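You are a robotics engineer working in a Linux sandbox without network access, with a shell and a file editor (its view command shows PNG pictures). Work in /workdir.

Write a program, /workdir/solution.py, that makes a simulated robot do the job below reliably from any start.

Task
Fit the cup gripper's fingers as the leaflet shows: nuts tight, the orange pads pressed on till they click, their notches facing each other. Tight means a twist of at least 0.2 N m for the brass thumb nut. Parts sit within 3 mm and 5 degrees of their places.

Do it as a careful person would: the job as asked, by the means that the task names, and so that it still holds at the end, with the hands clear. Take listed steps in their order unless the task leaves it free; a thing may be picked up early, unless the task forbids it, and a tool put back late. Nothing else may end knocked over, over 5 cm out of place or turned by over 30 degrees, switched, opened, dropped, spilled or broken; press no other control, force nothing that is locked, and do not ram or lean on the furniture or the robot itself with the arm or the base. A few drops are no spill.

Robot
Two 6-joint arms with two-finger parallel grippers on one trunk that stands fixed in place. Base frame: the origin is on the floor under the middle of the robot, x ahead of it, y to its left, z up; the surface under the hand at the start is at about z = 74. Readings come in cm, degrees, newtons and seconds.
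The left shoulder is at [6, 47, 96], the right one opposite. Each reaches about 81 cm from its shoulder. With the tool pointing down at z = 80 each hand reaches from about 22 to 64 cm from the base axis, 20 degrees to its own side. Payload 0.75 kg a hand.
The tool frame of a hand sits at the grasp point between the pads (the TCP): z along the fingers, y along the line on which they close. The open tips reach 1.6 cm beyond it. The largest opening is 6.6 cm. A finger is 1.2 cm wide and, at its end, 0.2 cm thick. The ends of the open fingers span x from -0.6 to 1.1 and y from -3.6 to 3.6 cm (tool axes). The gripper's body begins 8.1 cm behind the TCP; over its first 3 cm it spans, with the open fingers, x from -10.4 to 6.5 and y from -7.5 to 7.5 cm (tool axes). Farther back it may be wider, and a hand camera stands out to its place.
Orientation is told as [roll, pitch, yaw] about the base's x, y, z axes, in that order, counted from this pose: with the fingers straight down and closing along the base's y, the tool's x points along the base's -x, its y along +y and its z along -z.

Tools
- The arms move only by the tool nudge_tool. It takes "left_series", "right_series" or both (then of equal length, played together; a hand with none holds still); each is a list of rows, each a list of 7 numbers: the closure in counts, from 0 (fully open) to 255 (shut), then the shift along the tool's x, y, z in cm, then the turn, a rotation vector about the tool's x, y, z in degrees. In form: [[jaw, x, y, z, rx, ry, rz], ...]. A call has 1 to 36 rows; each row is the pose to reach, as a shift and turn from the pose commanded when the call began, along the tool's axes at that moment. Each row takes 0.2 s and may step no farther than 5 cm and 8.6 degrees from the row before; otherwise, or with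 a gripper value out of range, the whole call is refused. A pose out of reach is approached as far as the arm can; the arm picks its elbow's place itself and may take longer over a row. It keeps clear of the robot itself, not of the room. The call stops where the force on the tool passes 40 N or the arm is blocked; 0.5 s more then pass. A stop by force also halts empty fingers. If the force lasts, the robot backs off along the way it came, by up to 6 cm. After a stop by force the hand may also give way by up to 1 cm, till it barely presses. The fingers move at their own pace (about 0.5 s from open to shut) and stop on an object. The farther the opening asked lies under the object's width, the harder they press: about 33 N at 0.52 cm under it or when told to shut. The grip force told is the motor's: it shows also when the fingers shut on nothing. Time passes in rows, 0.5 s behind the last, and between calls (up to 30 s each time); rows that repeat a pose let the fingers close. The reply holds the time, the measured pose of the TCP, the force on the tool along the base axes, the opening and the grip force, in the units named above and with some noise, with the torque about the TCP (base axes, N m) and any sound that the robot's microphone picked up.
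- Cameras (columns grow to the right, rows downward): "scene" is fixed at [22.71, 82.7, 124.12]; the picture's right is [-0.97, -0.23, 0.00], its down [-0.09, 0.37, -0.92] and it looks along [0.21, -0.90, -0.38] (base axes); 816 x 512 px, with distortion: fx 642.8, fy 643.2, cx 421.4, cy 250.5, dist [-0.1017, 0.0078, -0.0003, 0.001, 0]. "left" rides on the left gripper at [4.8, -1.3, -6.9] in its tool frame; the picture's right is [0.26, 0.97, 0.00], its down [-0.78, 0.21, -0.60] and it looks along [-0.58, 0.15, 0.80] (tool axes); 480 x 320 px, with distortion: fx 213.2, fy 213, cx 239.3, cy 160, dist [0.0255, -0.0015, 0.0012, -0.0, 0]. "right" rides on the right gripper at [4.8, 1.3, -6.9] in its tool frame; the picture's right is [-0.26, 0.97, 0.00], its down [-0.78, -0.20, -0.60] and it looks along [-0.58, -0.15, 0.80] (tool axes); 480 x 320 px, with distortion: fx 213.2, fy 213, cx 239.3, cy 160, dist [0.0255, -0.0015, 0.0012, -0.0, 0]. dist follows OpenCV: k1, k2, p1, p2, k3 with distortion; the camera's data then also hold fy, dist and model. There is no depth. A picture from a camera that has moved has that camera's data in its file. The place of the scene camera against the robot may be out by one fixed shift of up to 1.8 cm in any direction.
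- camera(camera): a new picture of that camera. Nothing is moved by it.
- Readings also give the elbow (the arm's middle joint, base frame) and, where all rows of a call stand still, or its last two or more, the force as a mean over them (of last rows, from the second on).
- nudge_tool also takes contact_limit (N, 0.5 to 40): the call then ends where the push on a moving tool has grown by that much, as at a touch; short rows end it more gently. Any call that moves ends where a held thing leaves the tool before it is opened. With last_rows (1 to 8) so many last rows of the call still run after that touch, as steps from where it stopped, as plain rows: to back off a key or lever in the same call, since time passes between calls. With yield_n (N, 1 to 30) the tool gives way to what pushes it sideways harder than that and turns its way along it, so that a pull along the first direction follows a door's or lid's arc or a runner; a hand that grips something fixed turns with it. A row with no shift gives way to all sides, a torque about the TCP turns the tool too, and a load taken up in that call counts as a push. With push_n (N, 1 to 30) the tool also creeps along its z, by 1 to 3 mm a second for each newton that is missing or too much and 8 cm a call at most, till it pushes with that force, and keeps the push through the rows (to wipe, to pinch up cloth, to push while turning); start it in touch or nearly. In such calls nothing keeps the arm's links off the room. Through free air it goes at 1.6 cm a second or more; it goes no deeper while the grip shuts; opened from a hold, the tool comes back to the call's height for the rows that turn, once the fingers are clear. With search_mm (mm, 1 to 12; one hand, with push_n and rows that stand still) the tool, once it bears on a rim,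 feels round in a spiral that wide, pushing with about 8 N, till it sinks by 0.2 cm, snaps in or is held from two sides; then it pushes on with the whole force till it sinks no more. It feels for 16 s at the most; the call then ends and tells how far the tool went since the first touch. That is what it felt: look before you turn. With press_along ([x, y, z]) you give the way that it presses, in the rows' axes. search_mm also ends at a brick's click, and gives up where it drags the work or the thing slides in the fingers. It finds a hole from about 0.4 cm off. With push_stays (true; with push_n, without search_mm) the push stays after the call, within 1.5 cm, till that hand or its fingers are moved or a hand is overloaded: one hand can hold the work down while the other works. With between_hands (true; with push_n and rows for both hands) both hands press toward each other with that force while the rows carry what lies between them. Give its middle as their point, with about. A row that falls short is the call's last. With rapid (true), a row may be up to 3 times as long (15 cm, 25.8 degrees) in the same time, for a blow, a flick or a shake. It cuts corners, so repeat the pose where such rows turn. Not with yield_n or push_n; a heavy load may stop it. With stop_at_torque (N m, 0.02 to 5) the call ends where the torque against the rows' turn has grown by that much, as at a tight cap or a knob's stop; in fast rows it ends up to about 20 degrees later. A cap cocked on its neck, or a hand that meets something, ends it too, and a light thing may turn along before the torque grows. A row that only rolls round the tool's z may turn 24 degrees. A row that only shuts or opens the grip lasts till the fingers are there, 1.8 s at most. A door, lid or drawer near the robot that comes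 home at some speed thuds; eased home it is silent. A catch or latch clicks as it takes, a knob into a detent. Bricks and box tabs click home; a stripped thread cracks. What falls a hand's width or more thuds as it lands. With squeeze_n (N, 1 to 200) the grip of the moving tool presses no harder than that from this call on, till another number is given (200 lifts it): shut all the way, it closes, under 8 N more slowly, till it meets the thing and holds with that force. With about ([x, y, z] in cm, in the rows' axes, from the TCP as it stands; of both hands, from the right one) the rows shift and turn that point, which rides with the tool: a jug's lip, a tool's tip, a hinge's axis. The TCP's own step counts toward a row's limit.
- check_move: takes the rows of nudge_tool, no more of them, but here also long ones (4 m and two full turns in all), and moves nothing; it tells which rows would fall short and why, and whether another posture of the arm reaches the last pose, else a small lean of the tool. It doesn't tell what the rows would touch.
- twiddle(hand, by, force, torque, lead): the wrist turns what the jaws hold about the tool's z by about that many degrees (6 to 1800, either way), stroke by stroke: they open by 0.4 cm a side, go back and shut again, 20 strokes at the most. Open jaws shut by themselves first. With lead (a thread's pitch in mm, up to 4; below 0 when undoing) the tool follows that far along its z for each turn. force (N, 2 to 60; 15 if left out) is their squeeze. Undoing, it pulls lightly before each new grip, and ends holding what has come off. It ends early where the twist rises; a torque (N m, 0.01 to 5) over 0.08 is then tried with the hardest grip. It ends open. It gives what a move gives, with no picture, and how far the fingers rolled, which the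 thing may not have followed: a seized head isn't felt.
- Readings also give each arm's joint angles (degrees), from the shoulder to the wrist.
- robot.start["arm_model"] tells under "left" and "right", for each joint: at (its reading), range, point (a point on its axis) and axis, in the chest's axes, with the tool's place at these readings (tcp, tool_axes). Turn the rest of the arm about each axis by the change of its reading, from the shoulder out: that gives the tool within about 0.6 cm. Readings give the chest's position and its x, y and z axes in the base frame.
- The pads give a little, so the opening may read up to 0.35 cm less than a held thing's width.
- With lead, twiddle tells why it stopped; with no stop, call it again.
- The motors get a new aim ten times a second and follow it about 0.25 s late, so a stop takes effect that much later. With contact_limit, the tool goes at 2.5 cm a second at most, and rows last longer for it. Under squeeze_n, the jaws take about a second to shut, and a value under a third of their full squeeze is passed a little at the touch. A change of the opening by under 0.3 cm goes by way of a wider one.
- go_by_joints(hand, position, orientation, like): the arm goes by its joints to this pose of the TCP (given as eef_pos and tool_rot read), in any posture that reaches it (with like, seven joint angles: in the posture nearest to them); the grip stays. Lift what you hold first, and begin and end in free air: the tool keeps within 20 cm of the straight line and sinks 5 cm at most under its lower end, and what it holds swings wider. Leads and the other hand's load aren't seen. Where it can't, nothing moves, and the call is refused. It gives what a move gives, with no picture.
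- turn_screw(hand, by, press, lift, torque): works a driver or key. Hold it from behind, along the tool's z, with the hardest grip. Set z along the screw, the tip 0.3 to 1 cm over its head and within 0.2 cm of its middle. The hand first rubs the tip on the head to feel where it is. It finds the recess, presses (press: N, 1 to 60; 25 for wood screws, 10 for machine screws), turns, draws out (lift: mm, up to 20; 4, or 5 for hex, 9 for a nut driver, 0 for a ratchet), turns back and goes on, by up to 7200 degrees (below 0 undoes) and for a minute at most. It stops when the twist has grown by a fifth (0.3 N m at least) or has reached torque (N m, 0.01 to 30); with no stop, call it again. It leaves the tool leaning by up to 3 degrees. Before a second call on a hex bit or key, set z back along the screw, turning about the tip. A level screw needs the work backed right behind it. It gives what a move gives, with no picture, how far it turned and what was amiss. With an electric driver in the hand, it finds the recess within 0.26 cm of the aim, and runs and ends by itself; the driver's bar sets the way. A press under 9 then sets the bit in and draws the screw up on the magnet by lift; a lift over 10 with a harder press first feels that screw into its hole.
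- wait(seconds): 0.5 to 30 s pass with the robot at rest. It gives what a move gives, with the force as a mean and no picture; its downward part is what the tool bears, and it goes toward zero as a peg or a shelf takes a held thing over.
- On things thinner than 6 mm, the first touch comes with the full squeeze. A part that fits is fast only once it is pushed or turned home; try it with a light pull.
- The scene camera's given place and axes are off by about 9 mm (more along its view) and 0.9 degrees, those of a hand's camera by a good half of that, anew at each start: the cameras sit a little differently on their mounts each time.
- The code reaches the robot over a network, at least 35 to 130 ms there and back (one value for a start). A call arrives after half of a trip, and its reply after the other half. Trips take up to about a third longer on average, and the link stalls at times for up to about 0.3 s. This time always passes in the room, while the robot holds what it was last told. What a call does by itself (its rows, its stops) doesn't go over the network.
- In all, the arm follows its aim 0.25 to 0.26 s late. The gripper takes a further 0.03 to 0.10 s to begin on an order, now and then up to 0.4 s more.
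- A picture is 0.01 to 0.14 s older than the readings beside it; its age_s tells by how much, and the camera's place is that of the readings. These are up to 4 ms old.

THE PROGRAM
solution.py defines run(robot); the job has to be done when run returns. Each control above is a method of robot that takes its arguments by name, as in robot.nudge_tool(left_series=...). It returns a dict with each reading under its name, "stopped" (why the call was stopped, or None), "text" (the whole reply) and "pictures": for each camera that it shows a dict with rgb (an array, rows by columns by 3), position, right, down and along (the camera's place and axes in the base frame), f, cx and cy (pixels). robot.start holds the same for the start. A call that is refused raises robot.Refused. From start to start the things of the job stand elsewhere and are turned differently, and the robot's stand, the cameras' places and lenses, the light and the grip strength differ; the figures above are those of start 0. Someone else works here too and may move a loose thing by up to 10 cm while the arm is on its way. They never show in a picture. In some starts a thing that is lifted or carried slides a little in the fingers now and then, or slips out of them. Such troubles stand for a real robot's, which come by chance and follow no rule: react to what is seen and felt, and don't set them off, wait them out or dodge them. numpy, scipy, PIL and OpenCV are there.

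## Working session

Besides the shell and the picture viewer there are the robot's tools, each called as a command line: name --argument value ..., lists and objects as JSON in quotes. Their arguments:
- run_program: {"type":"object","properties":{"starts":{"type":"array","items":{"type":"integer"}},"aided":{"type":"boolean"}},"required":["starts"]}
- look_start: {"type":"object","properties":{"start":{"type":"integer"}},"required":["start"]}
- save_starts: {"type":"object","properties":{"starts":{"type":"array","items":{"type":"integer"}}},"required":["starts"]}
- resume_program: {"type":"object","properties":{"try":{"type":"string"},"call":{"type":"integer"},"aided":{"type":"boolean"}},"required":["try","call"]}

Start 0 reads:
time_s: 0.0
left_eef_pos: [33.09, 12.35, 100.63]
left_tool_rot: [1.0, 0.8, -0.2]
left_ft_force: [-0.6, -0.8, 0.6]
left_moment: [0.02, -0.03, 0.02]
left_grip_width: 6.58
left_grasp_force: 0.1
left_joint angles: [52.0, 17.1, 0.0, 77.3, 0.0, 86.9, 51.8]
left_elbow: [14.85, 35.62, 122.78]
right_eef_pos: [31.58, -15.77, 104.35]
right_tool_rot: [-0.9, 0.8, 0.2]
right_ft_force: [-0.5, -0.9, -0.2]
right_moment: [0.02, 0.0, -0.02]
right_grip_width: 6.6
right_grasp_force: 0.1
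right_joint angles: [50.7, 9.5, 0.0, 81.1, 0.0, 90.7, 50.4]
right_elbow: [12.79, -38.41, 124.47]
chest position: [-0.0, 0.0, 96.01]
chest axes: [[1.0, 0.0, 0.0], [0.0, 1.0, 0.0], [0.0, 0.0, 1.0]]
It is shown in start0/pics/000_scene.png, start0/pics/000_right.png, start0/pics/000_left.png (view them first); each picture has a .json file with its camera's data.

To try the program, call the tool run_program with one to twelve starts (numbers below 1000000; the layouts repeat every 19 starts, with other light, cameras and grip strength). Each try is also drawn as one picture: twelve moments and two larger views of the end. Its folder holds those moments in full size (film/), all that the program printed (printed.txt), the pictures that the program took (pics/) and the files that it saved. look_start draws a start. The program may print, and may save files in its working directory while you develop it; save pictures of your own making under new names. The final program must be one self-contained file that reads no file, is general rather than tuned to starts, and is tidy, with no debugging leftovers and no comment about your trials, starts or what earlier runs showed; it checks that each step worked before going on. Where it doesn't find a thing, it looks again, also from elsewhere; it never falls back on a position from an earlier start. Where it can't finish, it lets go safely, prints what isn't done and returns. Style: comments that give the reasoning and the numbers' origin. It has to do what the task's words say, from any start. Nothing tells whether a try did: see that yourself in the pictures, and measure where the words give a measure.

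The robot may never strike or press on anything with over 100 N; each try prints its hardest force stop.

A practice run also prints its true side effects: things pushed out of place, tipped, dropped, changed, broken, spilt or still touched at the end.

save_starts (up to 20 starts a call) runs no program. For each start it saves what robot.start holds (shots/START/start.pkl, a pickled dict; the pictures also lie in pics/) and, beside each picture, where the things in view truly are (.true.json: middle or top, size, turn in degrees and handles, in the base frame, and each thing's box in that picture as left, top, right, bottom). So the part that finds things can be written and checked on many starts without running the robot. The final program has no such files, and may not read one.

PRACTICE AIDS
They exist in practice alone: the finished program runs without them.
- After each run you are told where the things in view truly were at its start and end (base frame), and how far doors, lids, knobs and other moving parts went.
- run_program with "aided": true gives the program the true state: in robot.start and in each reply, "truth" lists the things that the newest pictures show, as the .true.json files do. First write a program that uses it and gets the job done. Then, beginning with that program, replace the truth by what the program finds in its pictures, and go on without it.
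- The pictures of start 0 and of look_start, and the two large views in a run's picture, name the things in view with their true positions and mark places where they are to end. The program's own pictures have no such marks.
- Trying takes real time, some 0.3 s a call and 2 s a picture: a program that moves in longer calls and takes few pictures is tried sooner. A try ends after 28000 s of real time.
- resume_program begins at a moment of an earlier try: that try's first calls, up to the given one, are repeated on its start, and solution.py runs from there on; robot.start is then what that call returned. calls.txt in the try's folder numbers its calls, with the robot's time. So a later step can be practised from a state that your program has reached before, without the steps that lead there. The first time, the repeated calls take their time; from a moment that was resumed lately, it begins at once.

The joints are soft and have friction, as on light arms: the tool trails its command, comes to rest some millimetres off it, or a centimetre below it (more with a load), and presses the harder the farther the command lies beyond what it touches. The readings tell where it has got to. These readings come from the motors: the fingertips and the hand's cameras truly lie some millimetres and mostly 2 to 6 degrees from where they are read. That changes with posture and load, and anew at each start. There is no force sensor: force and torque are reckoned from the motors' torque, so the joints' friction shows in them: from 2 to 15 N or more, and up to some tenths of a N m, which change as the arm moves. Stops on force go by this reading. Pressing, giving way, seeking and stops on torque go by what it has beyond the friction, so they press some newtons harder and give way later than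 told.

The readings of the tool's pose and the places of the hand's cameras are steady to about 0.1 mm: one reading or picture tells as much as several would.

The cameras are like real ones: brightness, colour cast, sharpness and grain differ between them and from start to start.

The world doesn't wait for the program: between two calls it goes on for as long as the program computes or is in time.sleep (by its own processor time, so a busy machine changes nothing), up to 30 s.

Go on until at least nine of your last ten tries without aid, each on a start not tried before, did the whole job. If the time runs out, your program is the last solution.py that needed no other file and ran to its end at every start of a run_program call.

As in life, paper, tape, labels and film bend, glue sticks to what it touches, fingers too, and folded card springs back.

```bash
cd /workdir; ls -laR . | head -60; nproc; python3 -V; cat start0/pics/*.json
```

```text
.:
total 16
drwxr-xr-x  4 agent agent 4096 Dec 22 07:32 .
drwxr-xr-x 22 root  root  4096 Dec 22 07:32 ..
drwxr-xr-x  2 agent agent 4096 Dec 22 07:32 pics
drwxr-xr-x  3 agent agent 4096 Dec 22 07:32 start0

./pics:
total 8
drwxr-xr-x 2 agent agent 4096 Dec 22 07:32 .
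drwxr-xr-x 4 agent agent 4096 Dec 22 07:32 ..

./start0:
total 12
drwxr-xr-x 3 agent agent 4096 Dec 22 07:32 .
drwxr-xr-x 4 agent agent 4096 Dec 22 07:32 ..
drwxr-xr-x 2 agent agent 4096 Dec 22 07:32 pics

./start0/pics:
total 944
drwxr-xr-x 2 agent agent   4096 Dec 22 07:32 .
drwxr-xr-x 3 agent agent   4096 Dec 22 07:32 ..
-rw-r--r-- 1 agent agent    271 Jan  1  1970 000_left.json
-rw-r--r-- 1 agent agent 210694 Jan  1  1970 000_left.png
-rw-r--r-- 1 agent agent    275 Jan  1  1970 000_right.json
-rw-r--r-- 1 agent agent 198569 Jan  1  1970 000_right.png
-rw-r--r-- 1 agent agent    272 Jan  1  1970 000_scene.json
-rw-r--r-- 1 agent agent 531611 Jan  1  1970 000_scene.png
2
Python 3.13.15
{"position": [28.48, 11.0, 107.58], "right": [-0.2534, 0.9672, 0.0206], "down": [0.7856, 0.1933, 0.5877], "along": [0.5645, 0.1651, -0.8087], "f": 213.2, "cx": 239.3, "cy": 160.0, "fy": 213.0, "dist": [0.0255, -0.0015, 0.0012, -0.0, 0], "model": "radial", "age_s": 0.043}{"position": [26.85, -14.41, 111.36], "right": [0.2511, 0.9677, -0.0201], "down": [0.7861, -0.1918, 0.5875], "along": [0.5648, -0.1633, -0.8089], "f": 213.2, "cx": 239.3, "cy": 160.0, "fy": 213.0, "dist": [0.0255, -0.0015, 0.0012, -0.0, 0], "model": "radial", "age_s": 0.048}{"position": [22.71, 82.7, 124.12], "right": [-0.973, -0.2307, 0.0], "down": [-0.0886, 0.3739, -0.9232], "along": [0.213, -0.8983, -0.3842], "f": 642.8, "cx": 421.4, "cy": 250.5, "fy": 643.2, "dist": [-0.1017, 0.0078, -0.0003, 0.001, 0], "model": "radial", "age_s": 0.029}
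```

View /workdir/start0/pics/000_scene.png

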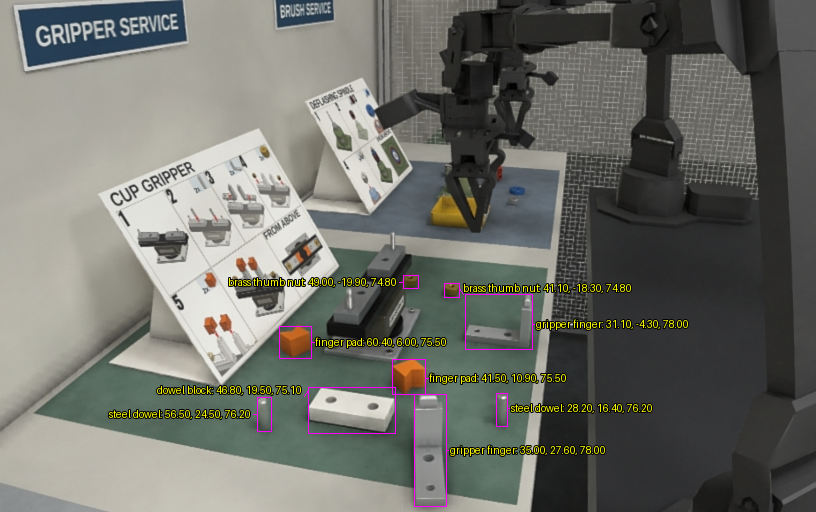

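View /workdir/start0/pics/000_left.png

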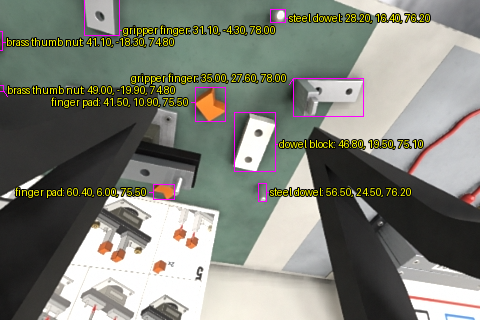

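View /workdir/start0/pics/000_right.png

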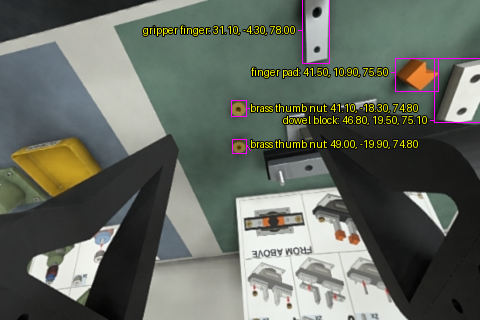

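save_starts --starts '[0,1,2,3,4,5,6,7,8,9,10,11,12,13,14,15,16,17,18]'

```text
shots/0: start.pkl, pics/000_scene.true.json, pics/000_right.true.json, pics/000_left.true.json
shots/1: start.pkl, pics/000_scene.true.json, pics/000_right.true.json, pics/000_left.true.json
shots/2: start.pkl, pics/000_scene.true.json, pics/000_right.true.json, pics/000_left.true.json
shots/3: start.pkl, pics/000_scene.true.json, pics/000_right.true.json, pics/000_left.true.json
shots/4: start.pkl, pics/000_scene.true.json, pics/000_right.true.json, pics/000_left.true.json
shots/5: start.pkl, pics/000_scene.true.json, pics/000_right.true.json, pics/000_left.true.json
shots/6: start.pkl, pics/000_scene.true.json, pics/000_right.true.json, pics/000_left.true.json
shots/7: start.pkl, pics/000_scene.true.json, pics/000_right.true.json, pics/000_left.true.json
shots/8: start.pkl, pics/000_scene.true.json, pics/000_right.true.json, pics/000_left.true.json
shots/9: start.pkl, pics/000_scene.true.json, pics/000_right.true.json, pics/000_left.true.json
shots/10: start.pkl, pics/000_scene.true.json, pics/000_right.true.json, pics/000_left.true.json
shots/11: start.pkl, pics/000_scene.true.json, pics/000_right.true.json, pics/000_left.true.json
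shots/12: start.pkl, pics/000_scene.true.json, pics/000_right.true.json, pics/000_left.true.json
shots/13: start.pkl, pics/000_scene.true.json, pics/000_right.true.json, pics/000_left.true.json
shots/14: start.pkl, pics/000_scene.true.json, pics/000_right.true.json, pics/000_left.true.json
shots/15: start.pkl, pics/000_scene.true.json, pics/000_right.true.json, pics/000_left.true.json
shots/16: start.pkl, pics/000_scene.true.json, pics/000_right.true.json, pics/000_left.true.json
shots/17: start.pkl, pics/000_scene.true.json, pics/000_right.true.json, pics/000_left.true.json
shots/18: start.pkl, pics/000_scene.true.json, pics/000_right.true.json, pics/000_left.true.json
```

```bash
cd /workdir; python3 -c "
from PIL import Image
im=Image.open('start0/pics/000_scene.png').crop((90,120,450,400)).resize((1440,1120),Image.LANCZOS); im.save('/tmp/a.png')"; pip list 2>/dev/null; free -g
```

```text
               total        used        free      shared  buff/cache   available
Mem:               3           0           3           0           0           3
Swap:              0           0           0
```

View /tmp/a.png

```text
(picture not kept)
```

```bash
cd /workdir; ls -R shots/0; cat shots/0/pics/000_scene.true.json; python3 -c "
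import pickle,numpy as np, cv2, scipy
print(cv2.__version__, scipy.__version__, np.__version__)
d=pickle.load(open('shots/0/start.pkl','rb'))
for k,v in d.items():
    if k=='pictures':
        for c,p in v.items(): print(c,{a:(b if a!='rgb' else b.shape) for a,b in p.items()})
    else: print(k,':',v)
"
```

```text
shots/0:
pics
start.pkl

shots/0/pics:
000_left.json
000_left.png
000_left.true.json
000_right.json
000_right.png
000_right.true.json
000_scene.json
000_scene.png
000_scene.true.json
{"time_s": 0.0, "things": [{"name": "steel dowel", "centre": [56.5, 24.5, 76.2], "size": [1.2, 1.2, 4.4], "yaw": 107.0, "tilt": 0, "foot_top_z": [74.0, 78.4], "box": [257, 397, 271, 431]}, {"name": "gripper finger", "centre": [35.0, 27.6, 78.0], "size": [9.7, 3.2, 8.0], "yaw": 105.0, "tilt": 0, "foot_top_z": [74.0, 82.0], "box": [414, 394, 446, 506]}, {"name": "steel dowel", "centre": [28.2, 16.4, 76.2], "size": [1.2, 1.2, 4.4], "yaw": -146.0, "tilt": 0, "foot_top_z": [74.0, 78.4], "box": [496, 393, 507, 426]}, {"name": "gripper finger", "centre": [31.1, -4.3, 78.0], "size": [9.7, 3.2, 8.0], "yaw": 0.0, "tilt": 0, "foot_top_z": [74.0, 82.0], "box": [465, 294, 532, 349]}, {"name": "brass thumb nut", "centre": [41.1, -18.3, 74.8], "size": [2.7, 2.7, 1.6], "yaw": 63.0, "tilt": 0, "foot_top_z": [74.0, 75.6], "box": [444, 283, 459, 297]}, {"name": "finger pad", "centre": [41.5, 10.9, 75.5], "size": [3.0, 3.4, 3.0], "yaw": -42.0, "tilt": 0, "foot_top_z": [74.0, 77.0], "box": [392, 359, 425, 394]}, {"name": "brass thumb nut", "centre": [49.0, -19.9, 74.8], "size": [2.7, 2.7, 1.6], "yaw": 39.0, "tilt": 0, "foot_top_z": [74.0, 75.6], "box": [403, 275, 418, 288]}, {"name": "finger pad", "centre": [60.4, 6.0, 75.5], "size": [3.0, 3.4, 3.0], "yaw": 147.0, "tilt": 0, "foot_top_z": [74.0, 77.0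], "box": [279, 326, 311, 358]}, {"name": "dowel block", "centre": [46.8, 19.5, 75.1], "size": [4.4, 10.0, 2.2], "yaw": -90.0, "tilt": 0, "foot_top_z": [74.0, 76.2], "box": [308, 387, 395, 433]}]}4.12.0 1.16.1 2.3.5
stopped : None
text : time_s: 0.0
left_eef_pos: [33.09, 12.35, 100.63]
left_tool_rot: [1.0, 0.8, -0.2]
left_ft_force: [-0.6, -0.8, 0.6]
left_moment: [0.02, -0.03, 0.02]
left_grip_width: 6.58
left_grasp_force: 0.1
left_joint angles: [52.0, 17.1, 0.0, 77.3, 0.0, 86.9, 51.8]
left_elbow: [14.85, 35.62, 122.78]
right_eef_pos: [31.58, -15.77, 104.35]
right_tool_rot: [-0.9, 0.8, 0.2]
right_ft_force: [-0.5, -0.9, -0.2]
right_moment: [0.02, 0.0, -0.02]
right_grip_width: 6.6
right_grasp_force: 0.1
right_joint angles: [50.7, 9.5, 0.0, 81.1, 0.0, 90.7, 50.4]
right_elbow: [12.79, -38.41, 124.47]
chest position: [-0.0, 0.0, 96.01]
chest axes: [[1.0, 0.0, 0.0], [0.0, 1.0, 0.0], [0.0, 0.0, 1.0]]
time_s : 0.0
left_eef_pos : [33.09, 12.35, 100.63]
left_tool_rot : [1.0, 0.8, -0.2]
left_ft_force : [-0.6, -0.8, 0.6]
left_moment : [0.02, -0.03, 0.02]
left_grip_width : 6.58
left_grasp_force : 0.1
left_joint angles : [52.0, 17.1, 0.0, 77.3, 0.0, 86.9, 51.8]
left_elbow : [14.85, 35.62, 122.78]
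right_eef_pos : [31.58, -15.77, 104.35]
right_tool_rot : [-0.9, 0.8, 0.2]
right_ft_force : [-0.5, -0.9, -0.2]
right_moment : [0.02, 0.0, -0.02]
right_grip_width : 6.6
right_grasp_force : 0.1
right_joint angles : [50.7, 9.5, 0.0, 81.1, 0.0, 90.7, 50.4]
right_elbow : [12.79, -38.41, 124.47]
chest position : [-0.0, 0.0, 96.01]
chest axes : [[1.0, 0.0, 0.0], [0.0, 1.0, 0.0], [0.0, 0.0, 1.0]]
scene {'position': array([ 22.71,  82.7 , 124.12]), 'right': array([-0.973 , -0.2307,  0.    ]), 'down': array([-0.0886,  0.3739, -0.9232]), 'along': array([ 0.213 , -0.8983, -0.3842]), 'f': 642.8, 'cx': 421.4, 'cy': 250.5, 'fy': 643.2, 'dist': array([-0.1017,  0.0078, -0.0003,  0.001 ,  0.    ]), 'model': 'radial', 'age_s': 0.029, 'rgb': (512, 816, 3)}
right {'position': array([ 26.85, -14.41, 111.36]), 'right': array([ 0.2511,  0.9677, -0.0201]), 'down': array([ 0.7861, -0.1918,  0.5875]), 'along': array([ 0.5648, -0.1633, -0.8089]), 'f': 213.2, 'cx': 239.3, 'cy': 160.0, 'fy': 213.0, 'dist': array([ 0.0255, -0.0015,  0.0012, -0.    ,  0.    ]), 'model': 'radial', 'age_s': 0.048, 'rgb': (320, 480, 3)}
left {'position': array([ 28.48,  11.  , 107.58]), 'right': array([-0.2534,  0.9672,  0.0206]), 'down': array([0.7856, 0.1933, 0.5877]), 'along': array([ 0.5645,  0.1651, -0.8087]), 'f': 213.2, 'cx': 239.3, 'cy': 160.0, 'fy': 213.0, 'dist': array([ 0.0255, -0.0015,  0.0012, -0.    ,  0.    ]), 'model': 'radial', 'age_s': 0.043, 'rgb': (320, 480, 3)}
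arm_model : {'left': {'at': [51.98, 17.11, 0.0, 77.31, 0.03, 86.88, 51.77], 'range': [[-175.0, 175.0], [-104.0, 70.0], [0.0, 0.0], [2.0, 178.0], [-175.0, 175.0], [-105.0, 126.0], [-175.0, 175.0]], 'point': [[6.0, 47.0, -4.8], [6.0, 47.0, 0.0], [6.0, 47.0, 0.0], [14.94, 35.56, 26.92], [27.22, 19.85, 25.38], [33.36, 12.0, 24.61], [33.21, 12.18, 14.14]], 'axis': [[0.0, 0.0, -1.0], [0.7878, 0.6159, 0.0], [0.0, 0.0, 0.0], [0.7878, 0.6159, 0.0], [-0.6141, 0.7855, 0.077], [0.7878, 0.6159, -0.0005], [0.0143, -0.0175, 0.9997]], 'slides': [False, False, False, False, False, False, False], 'tcp': [33.08, 12.35, 4.64], 'tool_axes': [[-0.9999, 0.0028, 0.0135], [0.0031, 0.9998, 0.0175], [-0.0135, 0.0175, -0.9998]]}, 'right': {'at': [50.65, 9.49, 0.0, 81.07, 0.04, 90.67, 50.36], 'range': [[-175.0, 175.0], [-104.0, 70.0], [0.0, 0.0], [2.0, 178.0], [-175.0, 175.0], [-105.0, 126.0], [-175.0, 175.0]], 'point': [[6.0, -47.0, -4.81], [6.0, -47.0, 0.0], [6.0, -47.0, 0.0], [12.86, -38.63, 28.61], [25.54, -23.17, 28.41], [31.88, -15.43, 28.32], [31.73, -15.6, 17.84]], 'axis': [[0.0, 0.0, 1.0], [-0.7733, 0.634, 0.0], [0.0, 0.0, 0.0], [-0.7733, 0.634, 0.0], [0.634, 0.7733, -0.0097], [-0.7733, 0.634, 0.0007], [-0.0142, -0.0162, -0.9998]], 'slides': [False, False, False, False, False, False, False], 'tcp': [31.6, -15.76, 8.35], 'tool_axes': [[-0.9999, -0.0043, 0.0135], [-0.0045, 0.9999, -0.0161], [-0.0134, -0.0162, -0.9998]]}}
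```

```bash
cd /workdir; python3 -c "
from PIL import Image
for j in range(2):
    W=Image.new('RGB',(816*2,512*3))
    for i in range(6):
        W.paste(Image.open(f'shots/{j*6+i+1}/pics/000_scene.png'),((i%2)*816,(i//2)*512))
    W.save(f'/tmp/m{j}.png')
"
```

```text
(no output)
```

View /tmp/m0.png

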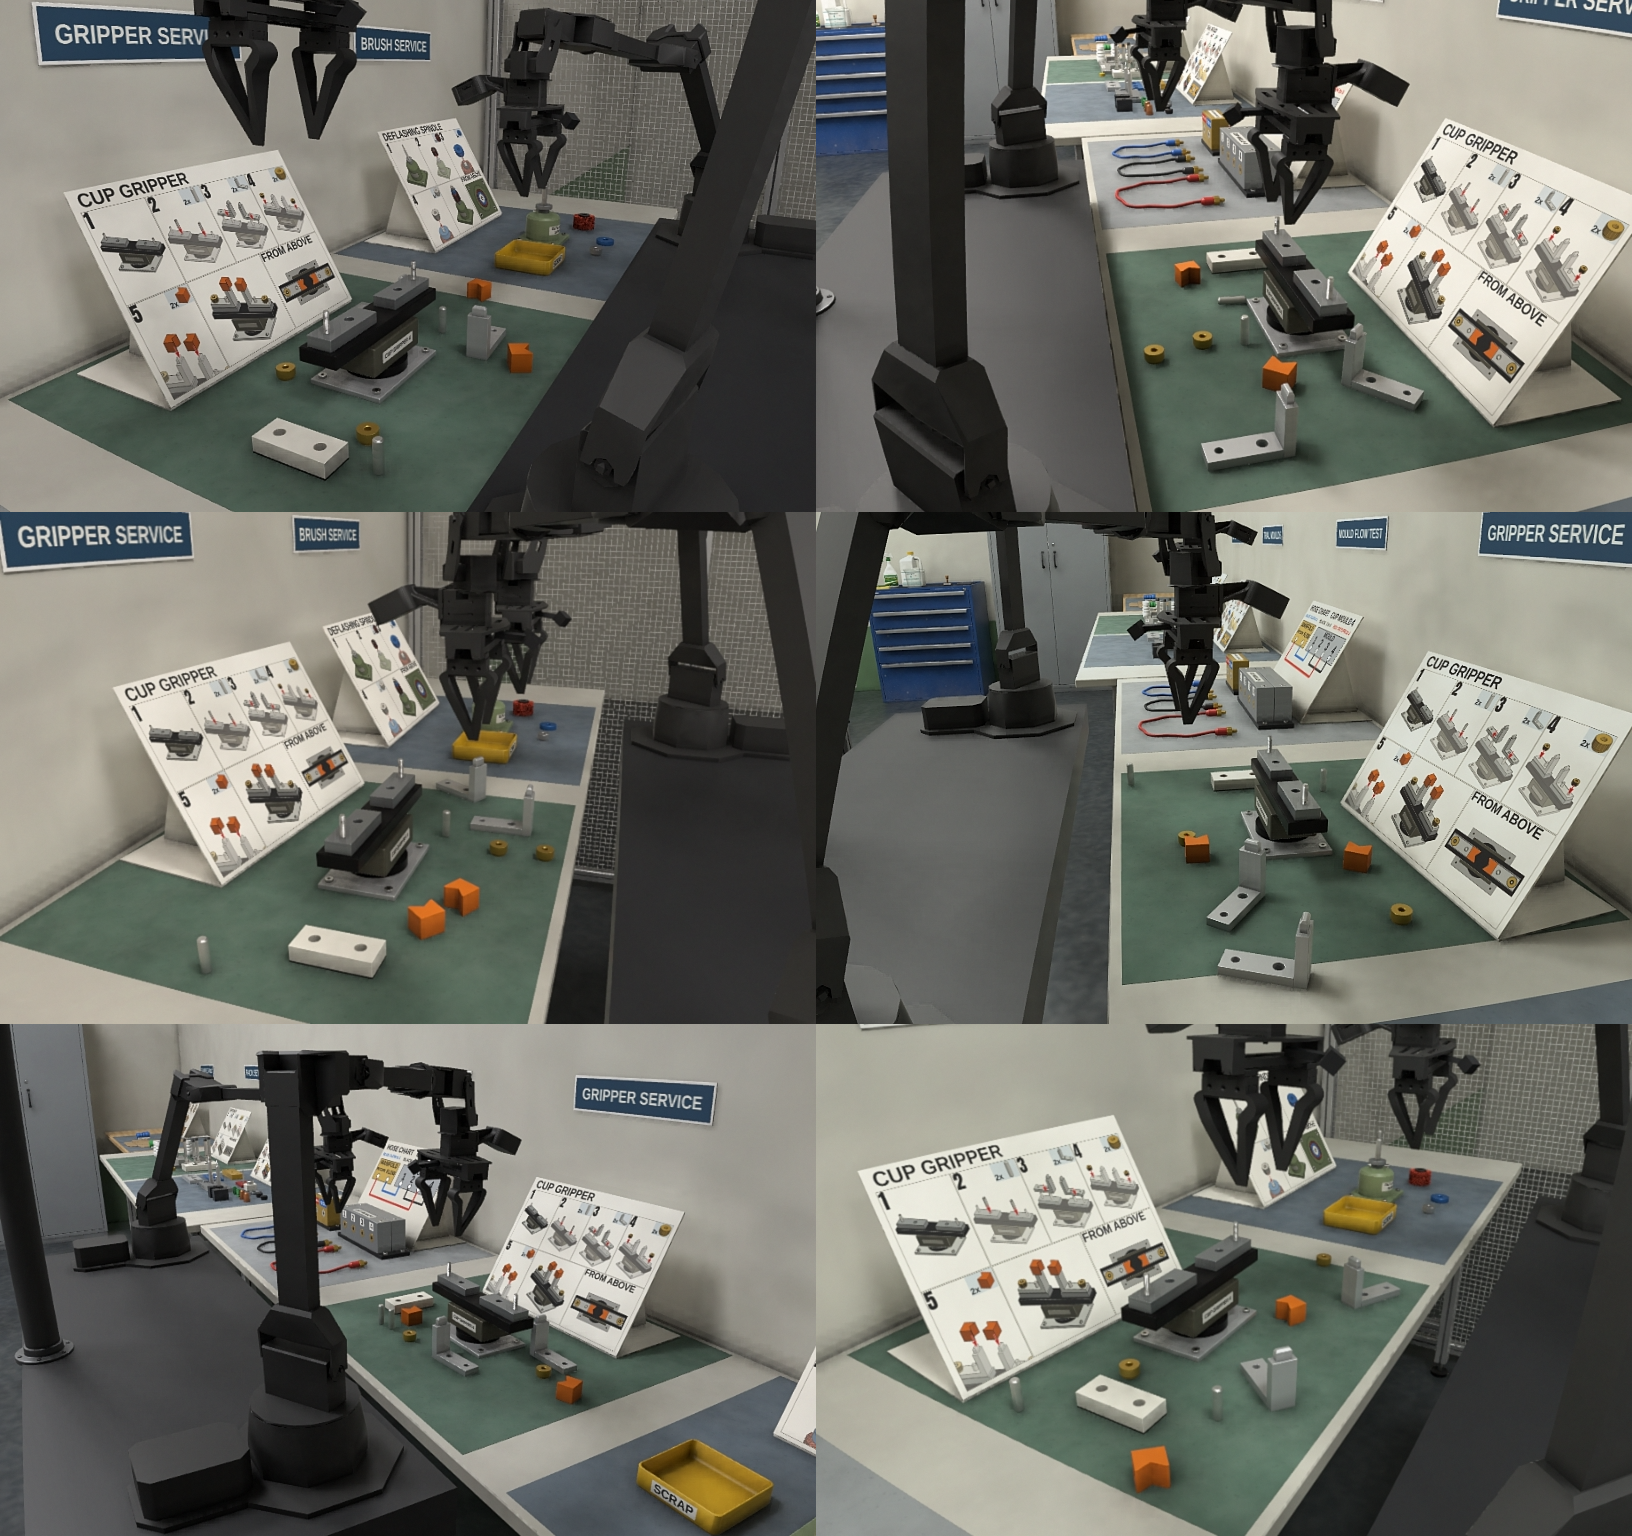

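```bash
cd /workdir; python3 -c "
import json,pickle
for s in range(19):
    T={}
    for c in ['scene','left','right']:
        for t in json.load(open(f'shots/{s}/pics/000_{c}.true.json'))['things']:
            T[(t['name'],tuple(t['centre']))]=t
    d=pickle.load(open(f'shots/{s}/start.pkl','rb'))
    print('START',s,d['left_eef_pos'],d['left_tool_rot'],d['right_eef_pos'],d['right_tool_rot'],d['chest position'],d['pictures']['scene']['position'], d['arm_model']['left']['point'][1], d['pictures']['left']['f'], d['pictures']['left']['rgb'].shape)
    print('   ',' | '.join(f\"{k[0].split()[-1]} {k[1]} y{t['yaw']:.0f}\"+(f' TILT{t[\"tilt\"]}' if t['tilt'] else '') for k,t in sorted(T.items())))
"
```

```text
START 0 [33.09, 12.35, 100.63] [1.0, 0.8, -0.2] [31.58, -15.77, 104.35] [-0.9, 0.8, 0.2] [-0.0, 0.0, 96.01] [ 22.71  82.7  124.12] [6.0, 47.0, 0.0] 213.2 (320, 480, 3)
    nut (41.1, -18.3, 74.8) y63 | nut (49.0, -19.9, 74.8) y39 | block (46.8, 19.5, 75.1) y-90 | pad (41.5, 10.9, 75.5) y-42 | pad (60.4, 6.0, 75.5) y147 | finger (31.1, -4.3, 78.0) y0 | finger (35.0, 27.6, 78.0) y105 | dowel (28.2, 16.4, 76.2) y-146 | dowel (56.5, 24.5, 76.2) y107
START 1 [35.6, 40.97, 111.01] [0.3, 1.1, -0.1] [28.68, -0.06, 100.46] [-1.2, 0.7, 0.5] [0.01, -0.0, 96.01] [  4.24  80.4  114.99] [6.0, 47.0, 0.0] 213.2 (320, 480, 3)
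    nut (36.9, 28.3, 74.8) y177 | nut (54.9, 21.1, 74.8) y-117 | block (41.8, 34.5, 75.1) y-90 | pad (27.6, 3.0, 75.5) y29 | pad (43.3, -19.6, 75.5) y-100 | finger (34.4, -1.5, 78.0) y-86 | finger (54.6, -3.7, 78.0) y2 | dowel (32.6, 32.9, 76.2) y15 | dowel (42.4, -2.5, 76.2) y-83
START 2 [27.47, 9.18, 106.16] [1.1, 0.7, -0.3] [36.09, -21.01, 100.72] [-0.8, 0.9, 0.3] [0.0, 0.01, 96.01] [ 15.48 -81.17 122.07] [6.0, 47.0, 0.0] 213.2 (320, 480, 3)
    nut (23.7, -6.7, 74.8) y66 | nut (30.7, -4.7, 74.8) y110 | block (41.8, 19.5, 75.1) y-90 | pad (32.2, 15.2, 75.5) y101 | pad (38.2, -15.9, 75.5) y-131 | finger (31.0, -27.3, 78.0) y-179 | finger (50.2, -20.3, 78.0) y-49 | leaflet (69.0, -9.2, 87.3) y-89 | dowel (36.4, -5.5, 76.2) y74 | dowel (37.6, 6.4, 74.6) y-96 TILT90
START 3 [33.98, 9.68, 100.6] [1.0, 0.8, -0.2] [32.77, -13.2, 100.68] [-0.9, 0.8, 0.2] [0.02, 0.01, 96.0] [ 18.84  75.4  119.28] [6.0, 47.0, 0.0] 213.2 (320, 480, 3)
    nut (27.6, -12.0, 74.8) y-100 | nut (34.5, -11.7, 74.8) y47 | block (46.8, 19.5, 75.1) y-90 | pad (36.2, 4.7, 75.5) y-119 | pad (39.0, 10.9, 75.5) y139 | finger (35.6, -20.2, 78.0) y1 | finger (45.8, -33.4, 78.0) y-29 | dowel (43.5, -15.0, 76.2) y-140 | dowel (59.6, 26.3, 76.2) y-134
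START 4 [38.85, 32.49, 107.74] [0.5, 1.1, -0.1] [34.02, -9.2, 100.52] [-1.1, 0.8, 0.3] [-0.03, 0.02, 96.0] [ 27.05 -78.25 117.58] [6.0, 47.0, 0.0] 213.2 (320, 480, 3)
    nut (34.9, 7.3, 74.8) y176 | nut (58.8, -17.9, 74.8) y161 | block (46.8, 29.5, 75.1) y-90 | pad (35.9, 2.5, 75.5) y-93 | pad (58.2, -4.0, 75.5) y-124 | finger (39.3, -11.8, 78.0) y-129 | finger (40.2, -24.6, 78.0) y155 | leaflet (75.0, -2.4, 87.3) y-83 | coupler (49.4, 61.5, 74.9) y0 TILT90 | dowel (26.7, 33.2, 76.2) y-95 | dowel (61.7, 24.0, 76.2) y64
START 5 [34.18, 9.07, 100.54] [1.1, 0.8, -0.2] [36.83, -28.72, 103.88] [-0.6, 1.0, 0.2] [0.0, 0.01, 95.98] [ -13.78 -109.21  127.56] [6.0, 47.0, 0.0] 213.2 (320, 480, 3)
    nut (43.0, -5.9, 74.8) y170 | nut (55.7, -31.3, 74.8) y-13 | block (51.8, 9.5, 75.1) y-90 | pad (47.8, 1.5, 75.5) y-89 | pad (54.1, -39.4, 75.5) y-71 | finger (44.7, -19.5, 78.0) y-85 | finger (60.8, -28.0, 78.0) y-91 | dowel (41.9, 4.0, 76.2) y-118 | dowel (42.5, 0.7, 76.2) y-48
START 6 [33.55, 25.0, 106.59] [0.7, 0.9, -0.1] [28.14, -6.36, 104.23] [-1.1, 0.6, 0.4] [0.02, 0.01, 96.02] [  9.25  73.1  119.55] [6.0, 47.0, 0.0] 213.2 (320, 480, 3)
    nut (48.8, -28.0, 74.8) y163 | nut (55.8, 17.9, 74.8) y15 | block (51.8, 24.5, 75.1) y-90 | pad (41.5, 32.3, 75.5) y-45 | pad (44.8, -6.2, 75.5) y-113 | finger (36.8, -19.1, 78.0) y-118 | finger (39.4, 11.5, 78.0) y-38 | dowel (41.2, 20.1, 76.2) y-120 | dowel (62.2, 30.9, 76.2) y44
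START 7 [37.7, 18.04, 100.68] [0.9, 0.9, -0.1] [36.8, -19.75, 100.69] [-0.8, 0.9, 0.2] [0.01, -0.0, 96.02] [ 24.09  73.73 121.06] [6.0, 47.0, 0.0] 213.2 (320, 480, 3)
    nut (39.6, -8.9, 74.8) y178 | nut (47.9, -8.5, 74.8) y-122 | block (51.8, 24.5, 75.1) y-90 | pad (33.4, -19.0, 75.5) y2 | pad (61.4, 17.9, 75.5) y-168 | finger (45.3, 3.7, 78.0) y86 | finger (64.9, 7.4, 78.0) y91 | tray (51.3, -53.0, 75.6) y-90 | dowel (40.3, 1.8, 76.2) y-86 | dowel (50.6, 14.7, 76.2) y152
START 8 [34.14, 8.97, 100.54] [1.1, 0.9, -0.2] [32.57, -13.69, 100.68] [-0.9, 0.7, 0.2] [-0.0, 0.01, 96.01] [ 20.8  -77.47 106.8 ] [6.0, 47.0, 0.0] 213.2 (320, 480, 3)
    nut (48.4, -27.6, 74.8) y136 | nut (51.6, -12.4, 74.8) y-158 | block (51.8, 24.5, 75.1) y-90 | pad (37.7, 2.9, 75.5) y109 | pad (54.8, -18.8, 75.5) y-37 | finger (35.9, 19.6, 78.0) y-61 | finger (44.1, 7.2, 78.0) y-101 | dowel (42.3, -7.4, 76.2) y0 | dowel (66.4, 24.1, 76.2) y160
START 9 [27.4, 9.4, 105.68] [1.1, 0.6, -0.2] [37.55, -18.16, 100.66] [-0.8, 0.9, 0.3] [-0.01, -0.02, 95.99] [ 13.45  68.   127.76] [6.0, 47.0, 0.0] 213.2 (320, 480, 3)
    nut (41.6, -22.6, 74.8) y156 | nut (41.8, -10.1, 74.8) y13 | block (46.8, 19.5, 75.1) y-90 | pad (29.9, 10.5, 75.5) y-163 | pad (34.8, -32.5, 75.5) y172 | finger (30.3, -0.7, 78.0) y-54 | finger (62.0, -16.0, 78.0) y-22 | leaflet (66.9, 10.3, 87.3) y-89 | dowel (37.0, 26.6, 76.2) y-7 | dowel (37.8, -11.3, 76.2) y-139
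START 10 [27.32, 9.68, 108.31] [1.1, 0.7, -0.2] [40.23, -30.27, 104.69] [-0.5, 1.0, 0.2] [-0.0, -0.01, 96.0] [ 17.71  75.19 120.87] [6.0, 47.0, 0.0] 213.2 (320, 480, 3)
    nut (29.0, -21.7, 74.8) y131 | nut (35.1, -24.4, 74.8) y-2 | block (46.8, 14.5, 75.1) y-90 | pad (42.4, -20.3, 75.5) y-110 | pad (55.5, 22.7, 75.5) y-103 | finger (28.0, 5.4, 78.0) y-97 | finger (37.9, 6.8, 78.0) y93 | leaflet (68.9, -19.2, 87.3) y-92 | tray (46.3, -63.0, 75.6) y-90 | dowel (37.9, 18.0, 76.2) y-31 | dowel (45.6, 6.7, 76.2) y158
START 11 [35.18, 2.68, 100.45] [1.2, 0.8, -0.3] [33.47, -25.15, 110.58] [-0.7, 0.8, 0.1] [0.0, -0.01, 95.99] [ 16.77 -86.81 121.22] [6.0, 47.0, 0.0] 213.2 (320, 480, 3)
    nut (36.8, -27.5, 74.8) y99 | nut (54.8, -27.4, 74.8) y-143 | block (46.8, 9.5, 75.1) y-90 | pad (30.2, -28.9, 75.5) y91 | pad (46.0, 20.8, 75.5) y4 | finger (34.1, -18.6, 78.0) y2 | finger (34.4, 0.8, 78.0) y-56 | dowel (28.5, 15.5, 76.2) y170 | dowel (59.4, -6.8, 76.2) y-112
START 12 [37.66, 17.93, 100.65] [0.8, 0.9, -0.1] [26.31, -11.96, 107.24] [-1.0, 0.7, 0.2] [0.01, -0.0, 96.0] [ 11.96 -81.88 113.81] [6.0, 47.0, 0.0] 213.2 (320, 480, 3)
    nut (25.6, 8.5, 74.8) y-4 | nut (44.5, -26.0, 74.8) y174 | block (41.8, 24.5, 75.1) y-90 | pad (29.8, -14.6, 75.5) y-88 | pad (46.3, -12.1, 75.5) y29 | finger (30.4, 17.5, 78.0) y-98 | finger (36.8, -21.1, 78.0) y101 | leaflet (72.2, 5.7, 87.3) y-90 | dowel (35.5, 9.1, 76.2) y2 | dowel (37.6, 4.0, 74.6) y91 TILT90
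START 13 [30.69, 17.77, 108.01] [0.9, 0.7, -0.1] [33.54, -10.71, 100.58] [-1.1, 0.7, 0.3] [-0.01, -0.0, 95.99] [  8.85 103.33 130.7 ] [6.0, 47.0, 0.0] 213.2 (320, 480, 3)
    nut (24.4, 11.8, 74.8) y88 | nut (34.5, -20.9, 74.8) y-19 | block (41.8, 19.5, 75.1) y-90 | pad (30.6, 25.3, 75.5) y7 | pad (35.6, -13.1, 75.5) y-124 | finger (34.8, 9.3, 78.0) y-156 | finger (40.6, -33.0, 78.0) y147 | leaflet (67.7, -12.7, 87.3) y-95 | dowel (26.0, 7.0, 76.2) y-50 | dowel (54.0, 15.4, 76.2) y136
START 14 [33.2, 12.03, 102.76] [0.9, 0.8, -0.2] [33.47, -10.88, 100.56] [-0.9, 0.9, 0.5] [-0.02, 0.01, 96.0] [ 11.92 -76.83 125.54] [6.0, 47.0, 0.0] 213.2 (320, 480, 3)
    nut (43.0, -12.1, 74.8) y13 | nut (47.7, 7.7, 74.8) y135 | block (51.8, 14.5, 75.1) y-90 | pad (40.2, 8.8, 75.5) y-95 | pad (50.8, -35.4, 75.5) y102 | finger (33.9, -21.6, 78.0) y-95 | finger (44.6, -1.0, 78.0) y94 | dowel (34.2, -3.9, 76.2) y18 | dowel (51.5, 19.9, 76.2) y-21
START 15 [27.14, 10.1, 105.5] [1.1, 0.6, -0.2] [38.3, -25.84, 104.24] [-0.8, 0.9, 0.2] [0.01, -0.0, 95.99] [  8.26 -70.93 118.05] [6.0, 47.0, 0.0] 213.2 (320, 480, 3)
    nut (44.9, -21.4, 74.8) y-149 | nut (46.5, -15.1, 74.8) y98 | block (46.8, 19.5, 75.1) y-90 | pad (28.4, -26.2, 75.5) y-133 | pad (52.2, 27.4, 75.5) y-134 | finger (35.5, -6.7, 78.0) y59 | finger (38.6, 7.9, 78.0) y-69 | tray (46.3, -58.0, 75.6) y-90 | dowel (30.8, 23.6, 76.2) y-49 | dowel (45.4, -5.1, 77.0) y-5
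START 16 [36.34, 20.74, 103.06] [0.8, 1.0, -0.2] [33.44, -11.28, 100.63] [-1.0, 0.7, 0.3] [0.02, -0.01, 95.99] [-13.95  47.68 126.35] [6.0, 47.0, 0.0] 213.2 (320, 480, 3)
    nut (44.7, -19.9, 74.8) y23 | nut (56.4, -17.8, 74.8) y-169 | block (51.8, 24.5, 75.1) y-90 | pad (32.0, 1.1, 75.5) y48 | pad (40.6, -2.1, 75.5) y23 | finger (40.6, 14.7, 78.0) y-124 | finger (41.4, -9.3, 78.0) y13 | dowel (40.4, 24.4, 76.2) y134 | dowel (41.1, 30.8, 76.2) y83
START 17 [26.62, 11.46, 106.78] [1.1, 0.6, -0.1] [37.13, -19.11, 100.71] [-0.8, 0.9, 0.3] [0.01, -0.0, 96.01] [ 25.47 -81.3  123.12] [6.0, 47.0, 0.0] 213.2 (320, 480, 3)
    nut (25.8, -24.1, 74.8) y-124 | nut (33.1, -1.3, 74.8) y179 | block (41.8, 14.5, 75.1) y-90 | pad (45.5, -26.3, 75.5) y-66 | pad (58.7, 21.6, 75.5) y-173 | finger (26.9, 15.1, 78.0) y-169 | finger (28.5, -11.7, 78.0) y114 | leaflet (70.1, -12.1, 87.3) y-85 | dowel (38.7, 6.1, 76.2) y154 | dowel (44.4, 28.2, 76.2) y72
START 18 [28.35, 5.97, 106.75] [1.1, 0.6, -0.2] [30.8, -17.46, 108.13] [-0.9, 0.7, 0.2] [-0.01, -0.01, 96.01] [ 21.87 -70.41 120.34] [6.0, 47.0, 0.0] 213.2 (320, 480, 3)
    nut (38.2, -17.8, 74.8) y-133 | nut (49.5, -20.1, 74.8) y10 | block (51.8, 24.5, 75.1) y-90 | pad (32.4, -2.1, 75.5) y-141 | pad (42.6, -9.1, 75.5) y130 | finger (44.0, 7.1, 78.0) y-47 | finger (63.7, 30.3, 78.0) y154 | dowel (36.1, 12.3, 76.2) y-112 | dowel (46.5, -4.2, 76.2) y125
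```

```bash
cd /workdir; python3 -c "
from PIL import Image
W=Image.new('RGB',(816*2,512*3))
for i in range(6):
    W.paste(Image.open(f'shots/{i+13}/pics/000_scene.png'),((i%2)*816,(i//2)*512))
W.save(f'/tmp/m2.png')
"
```

```text
(no output)
```

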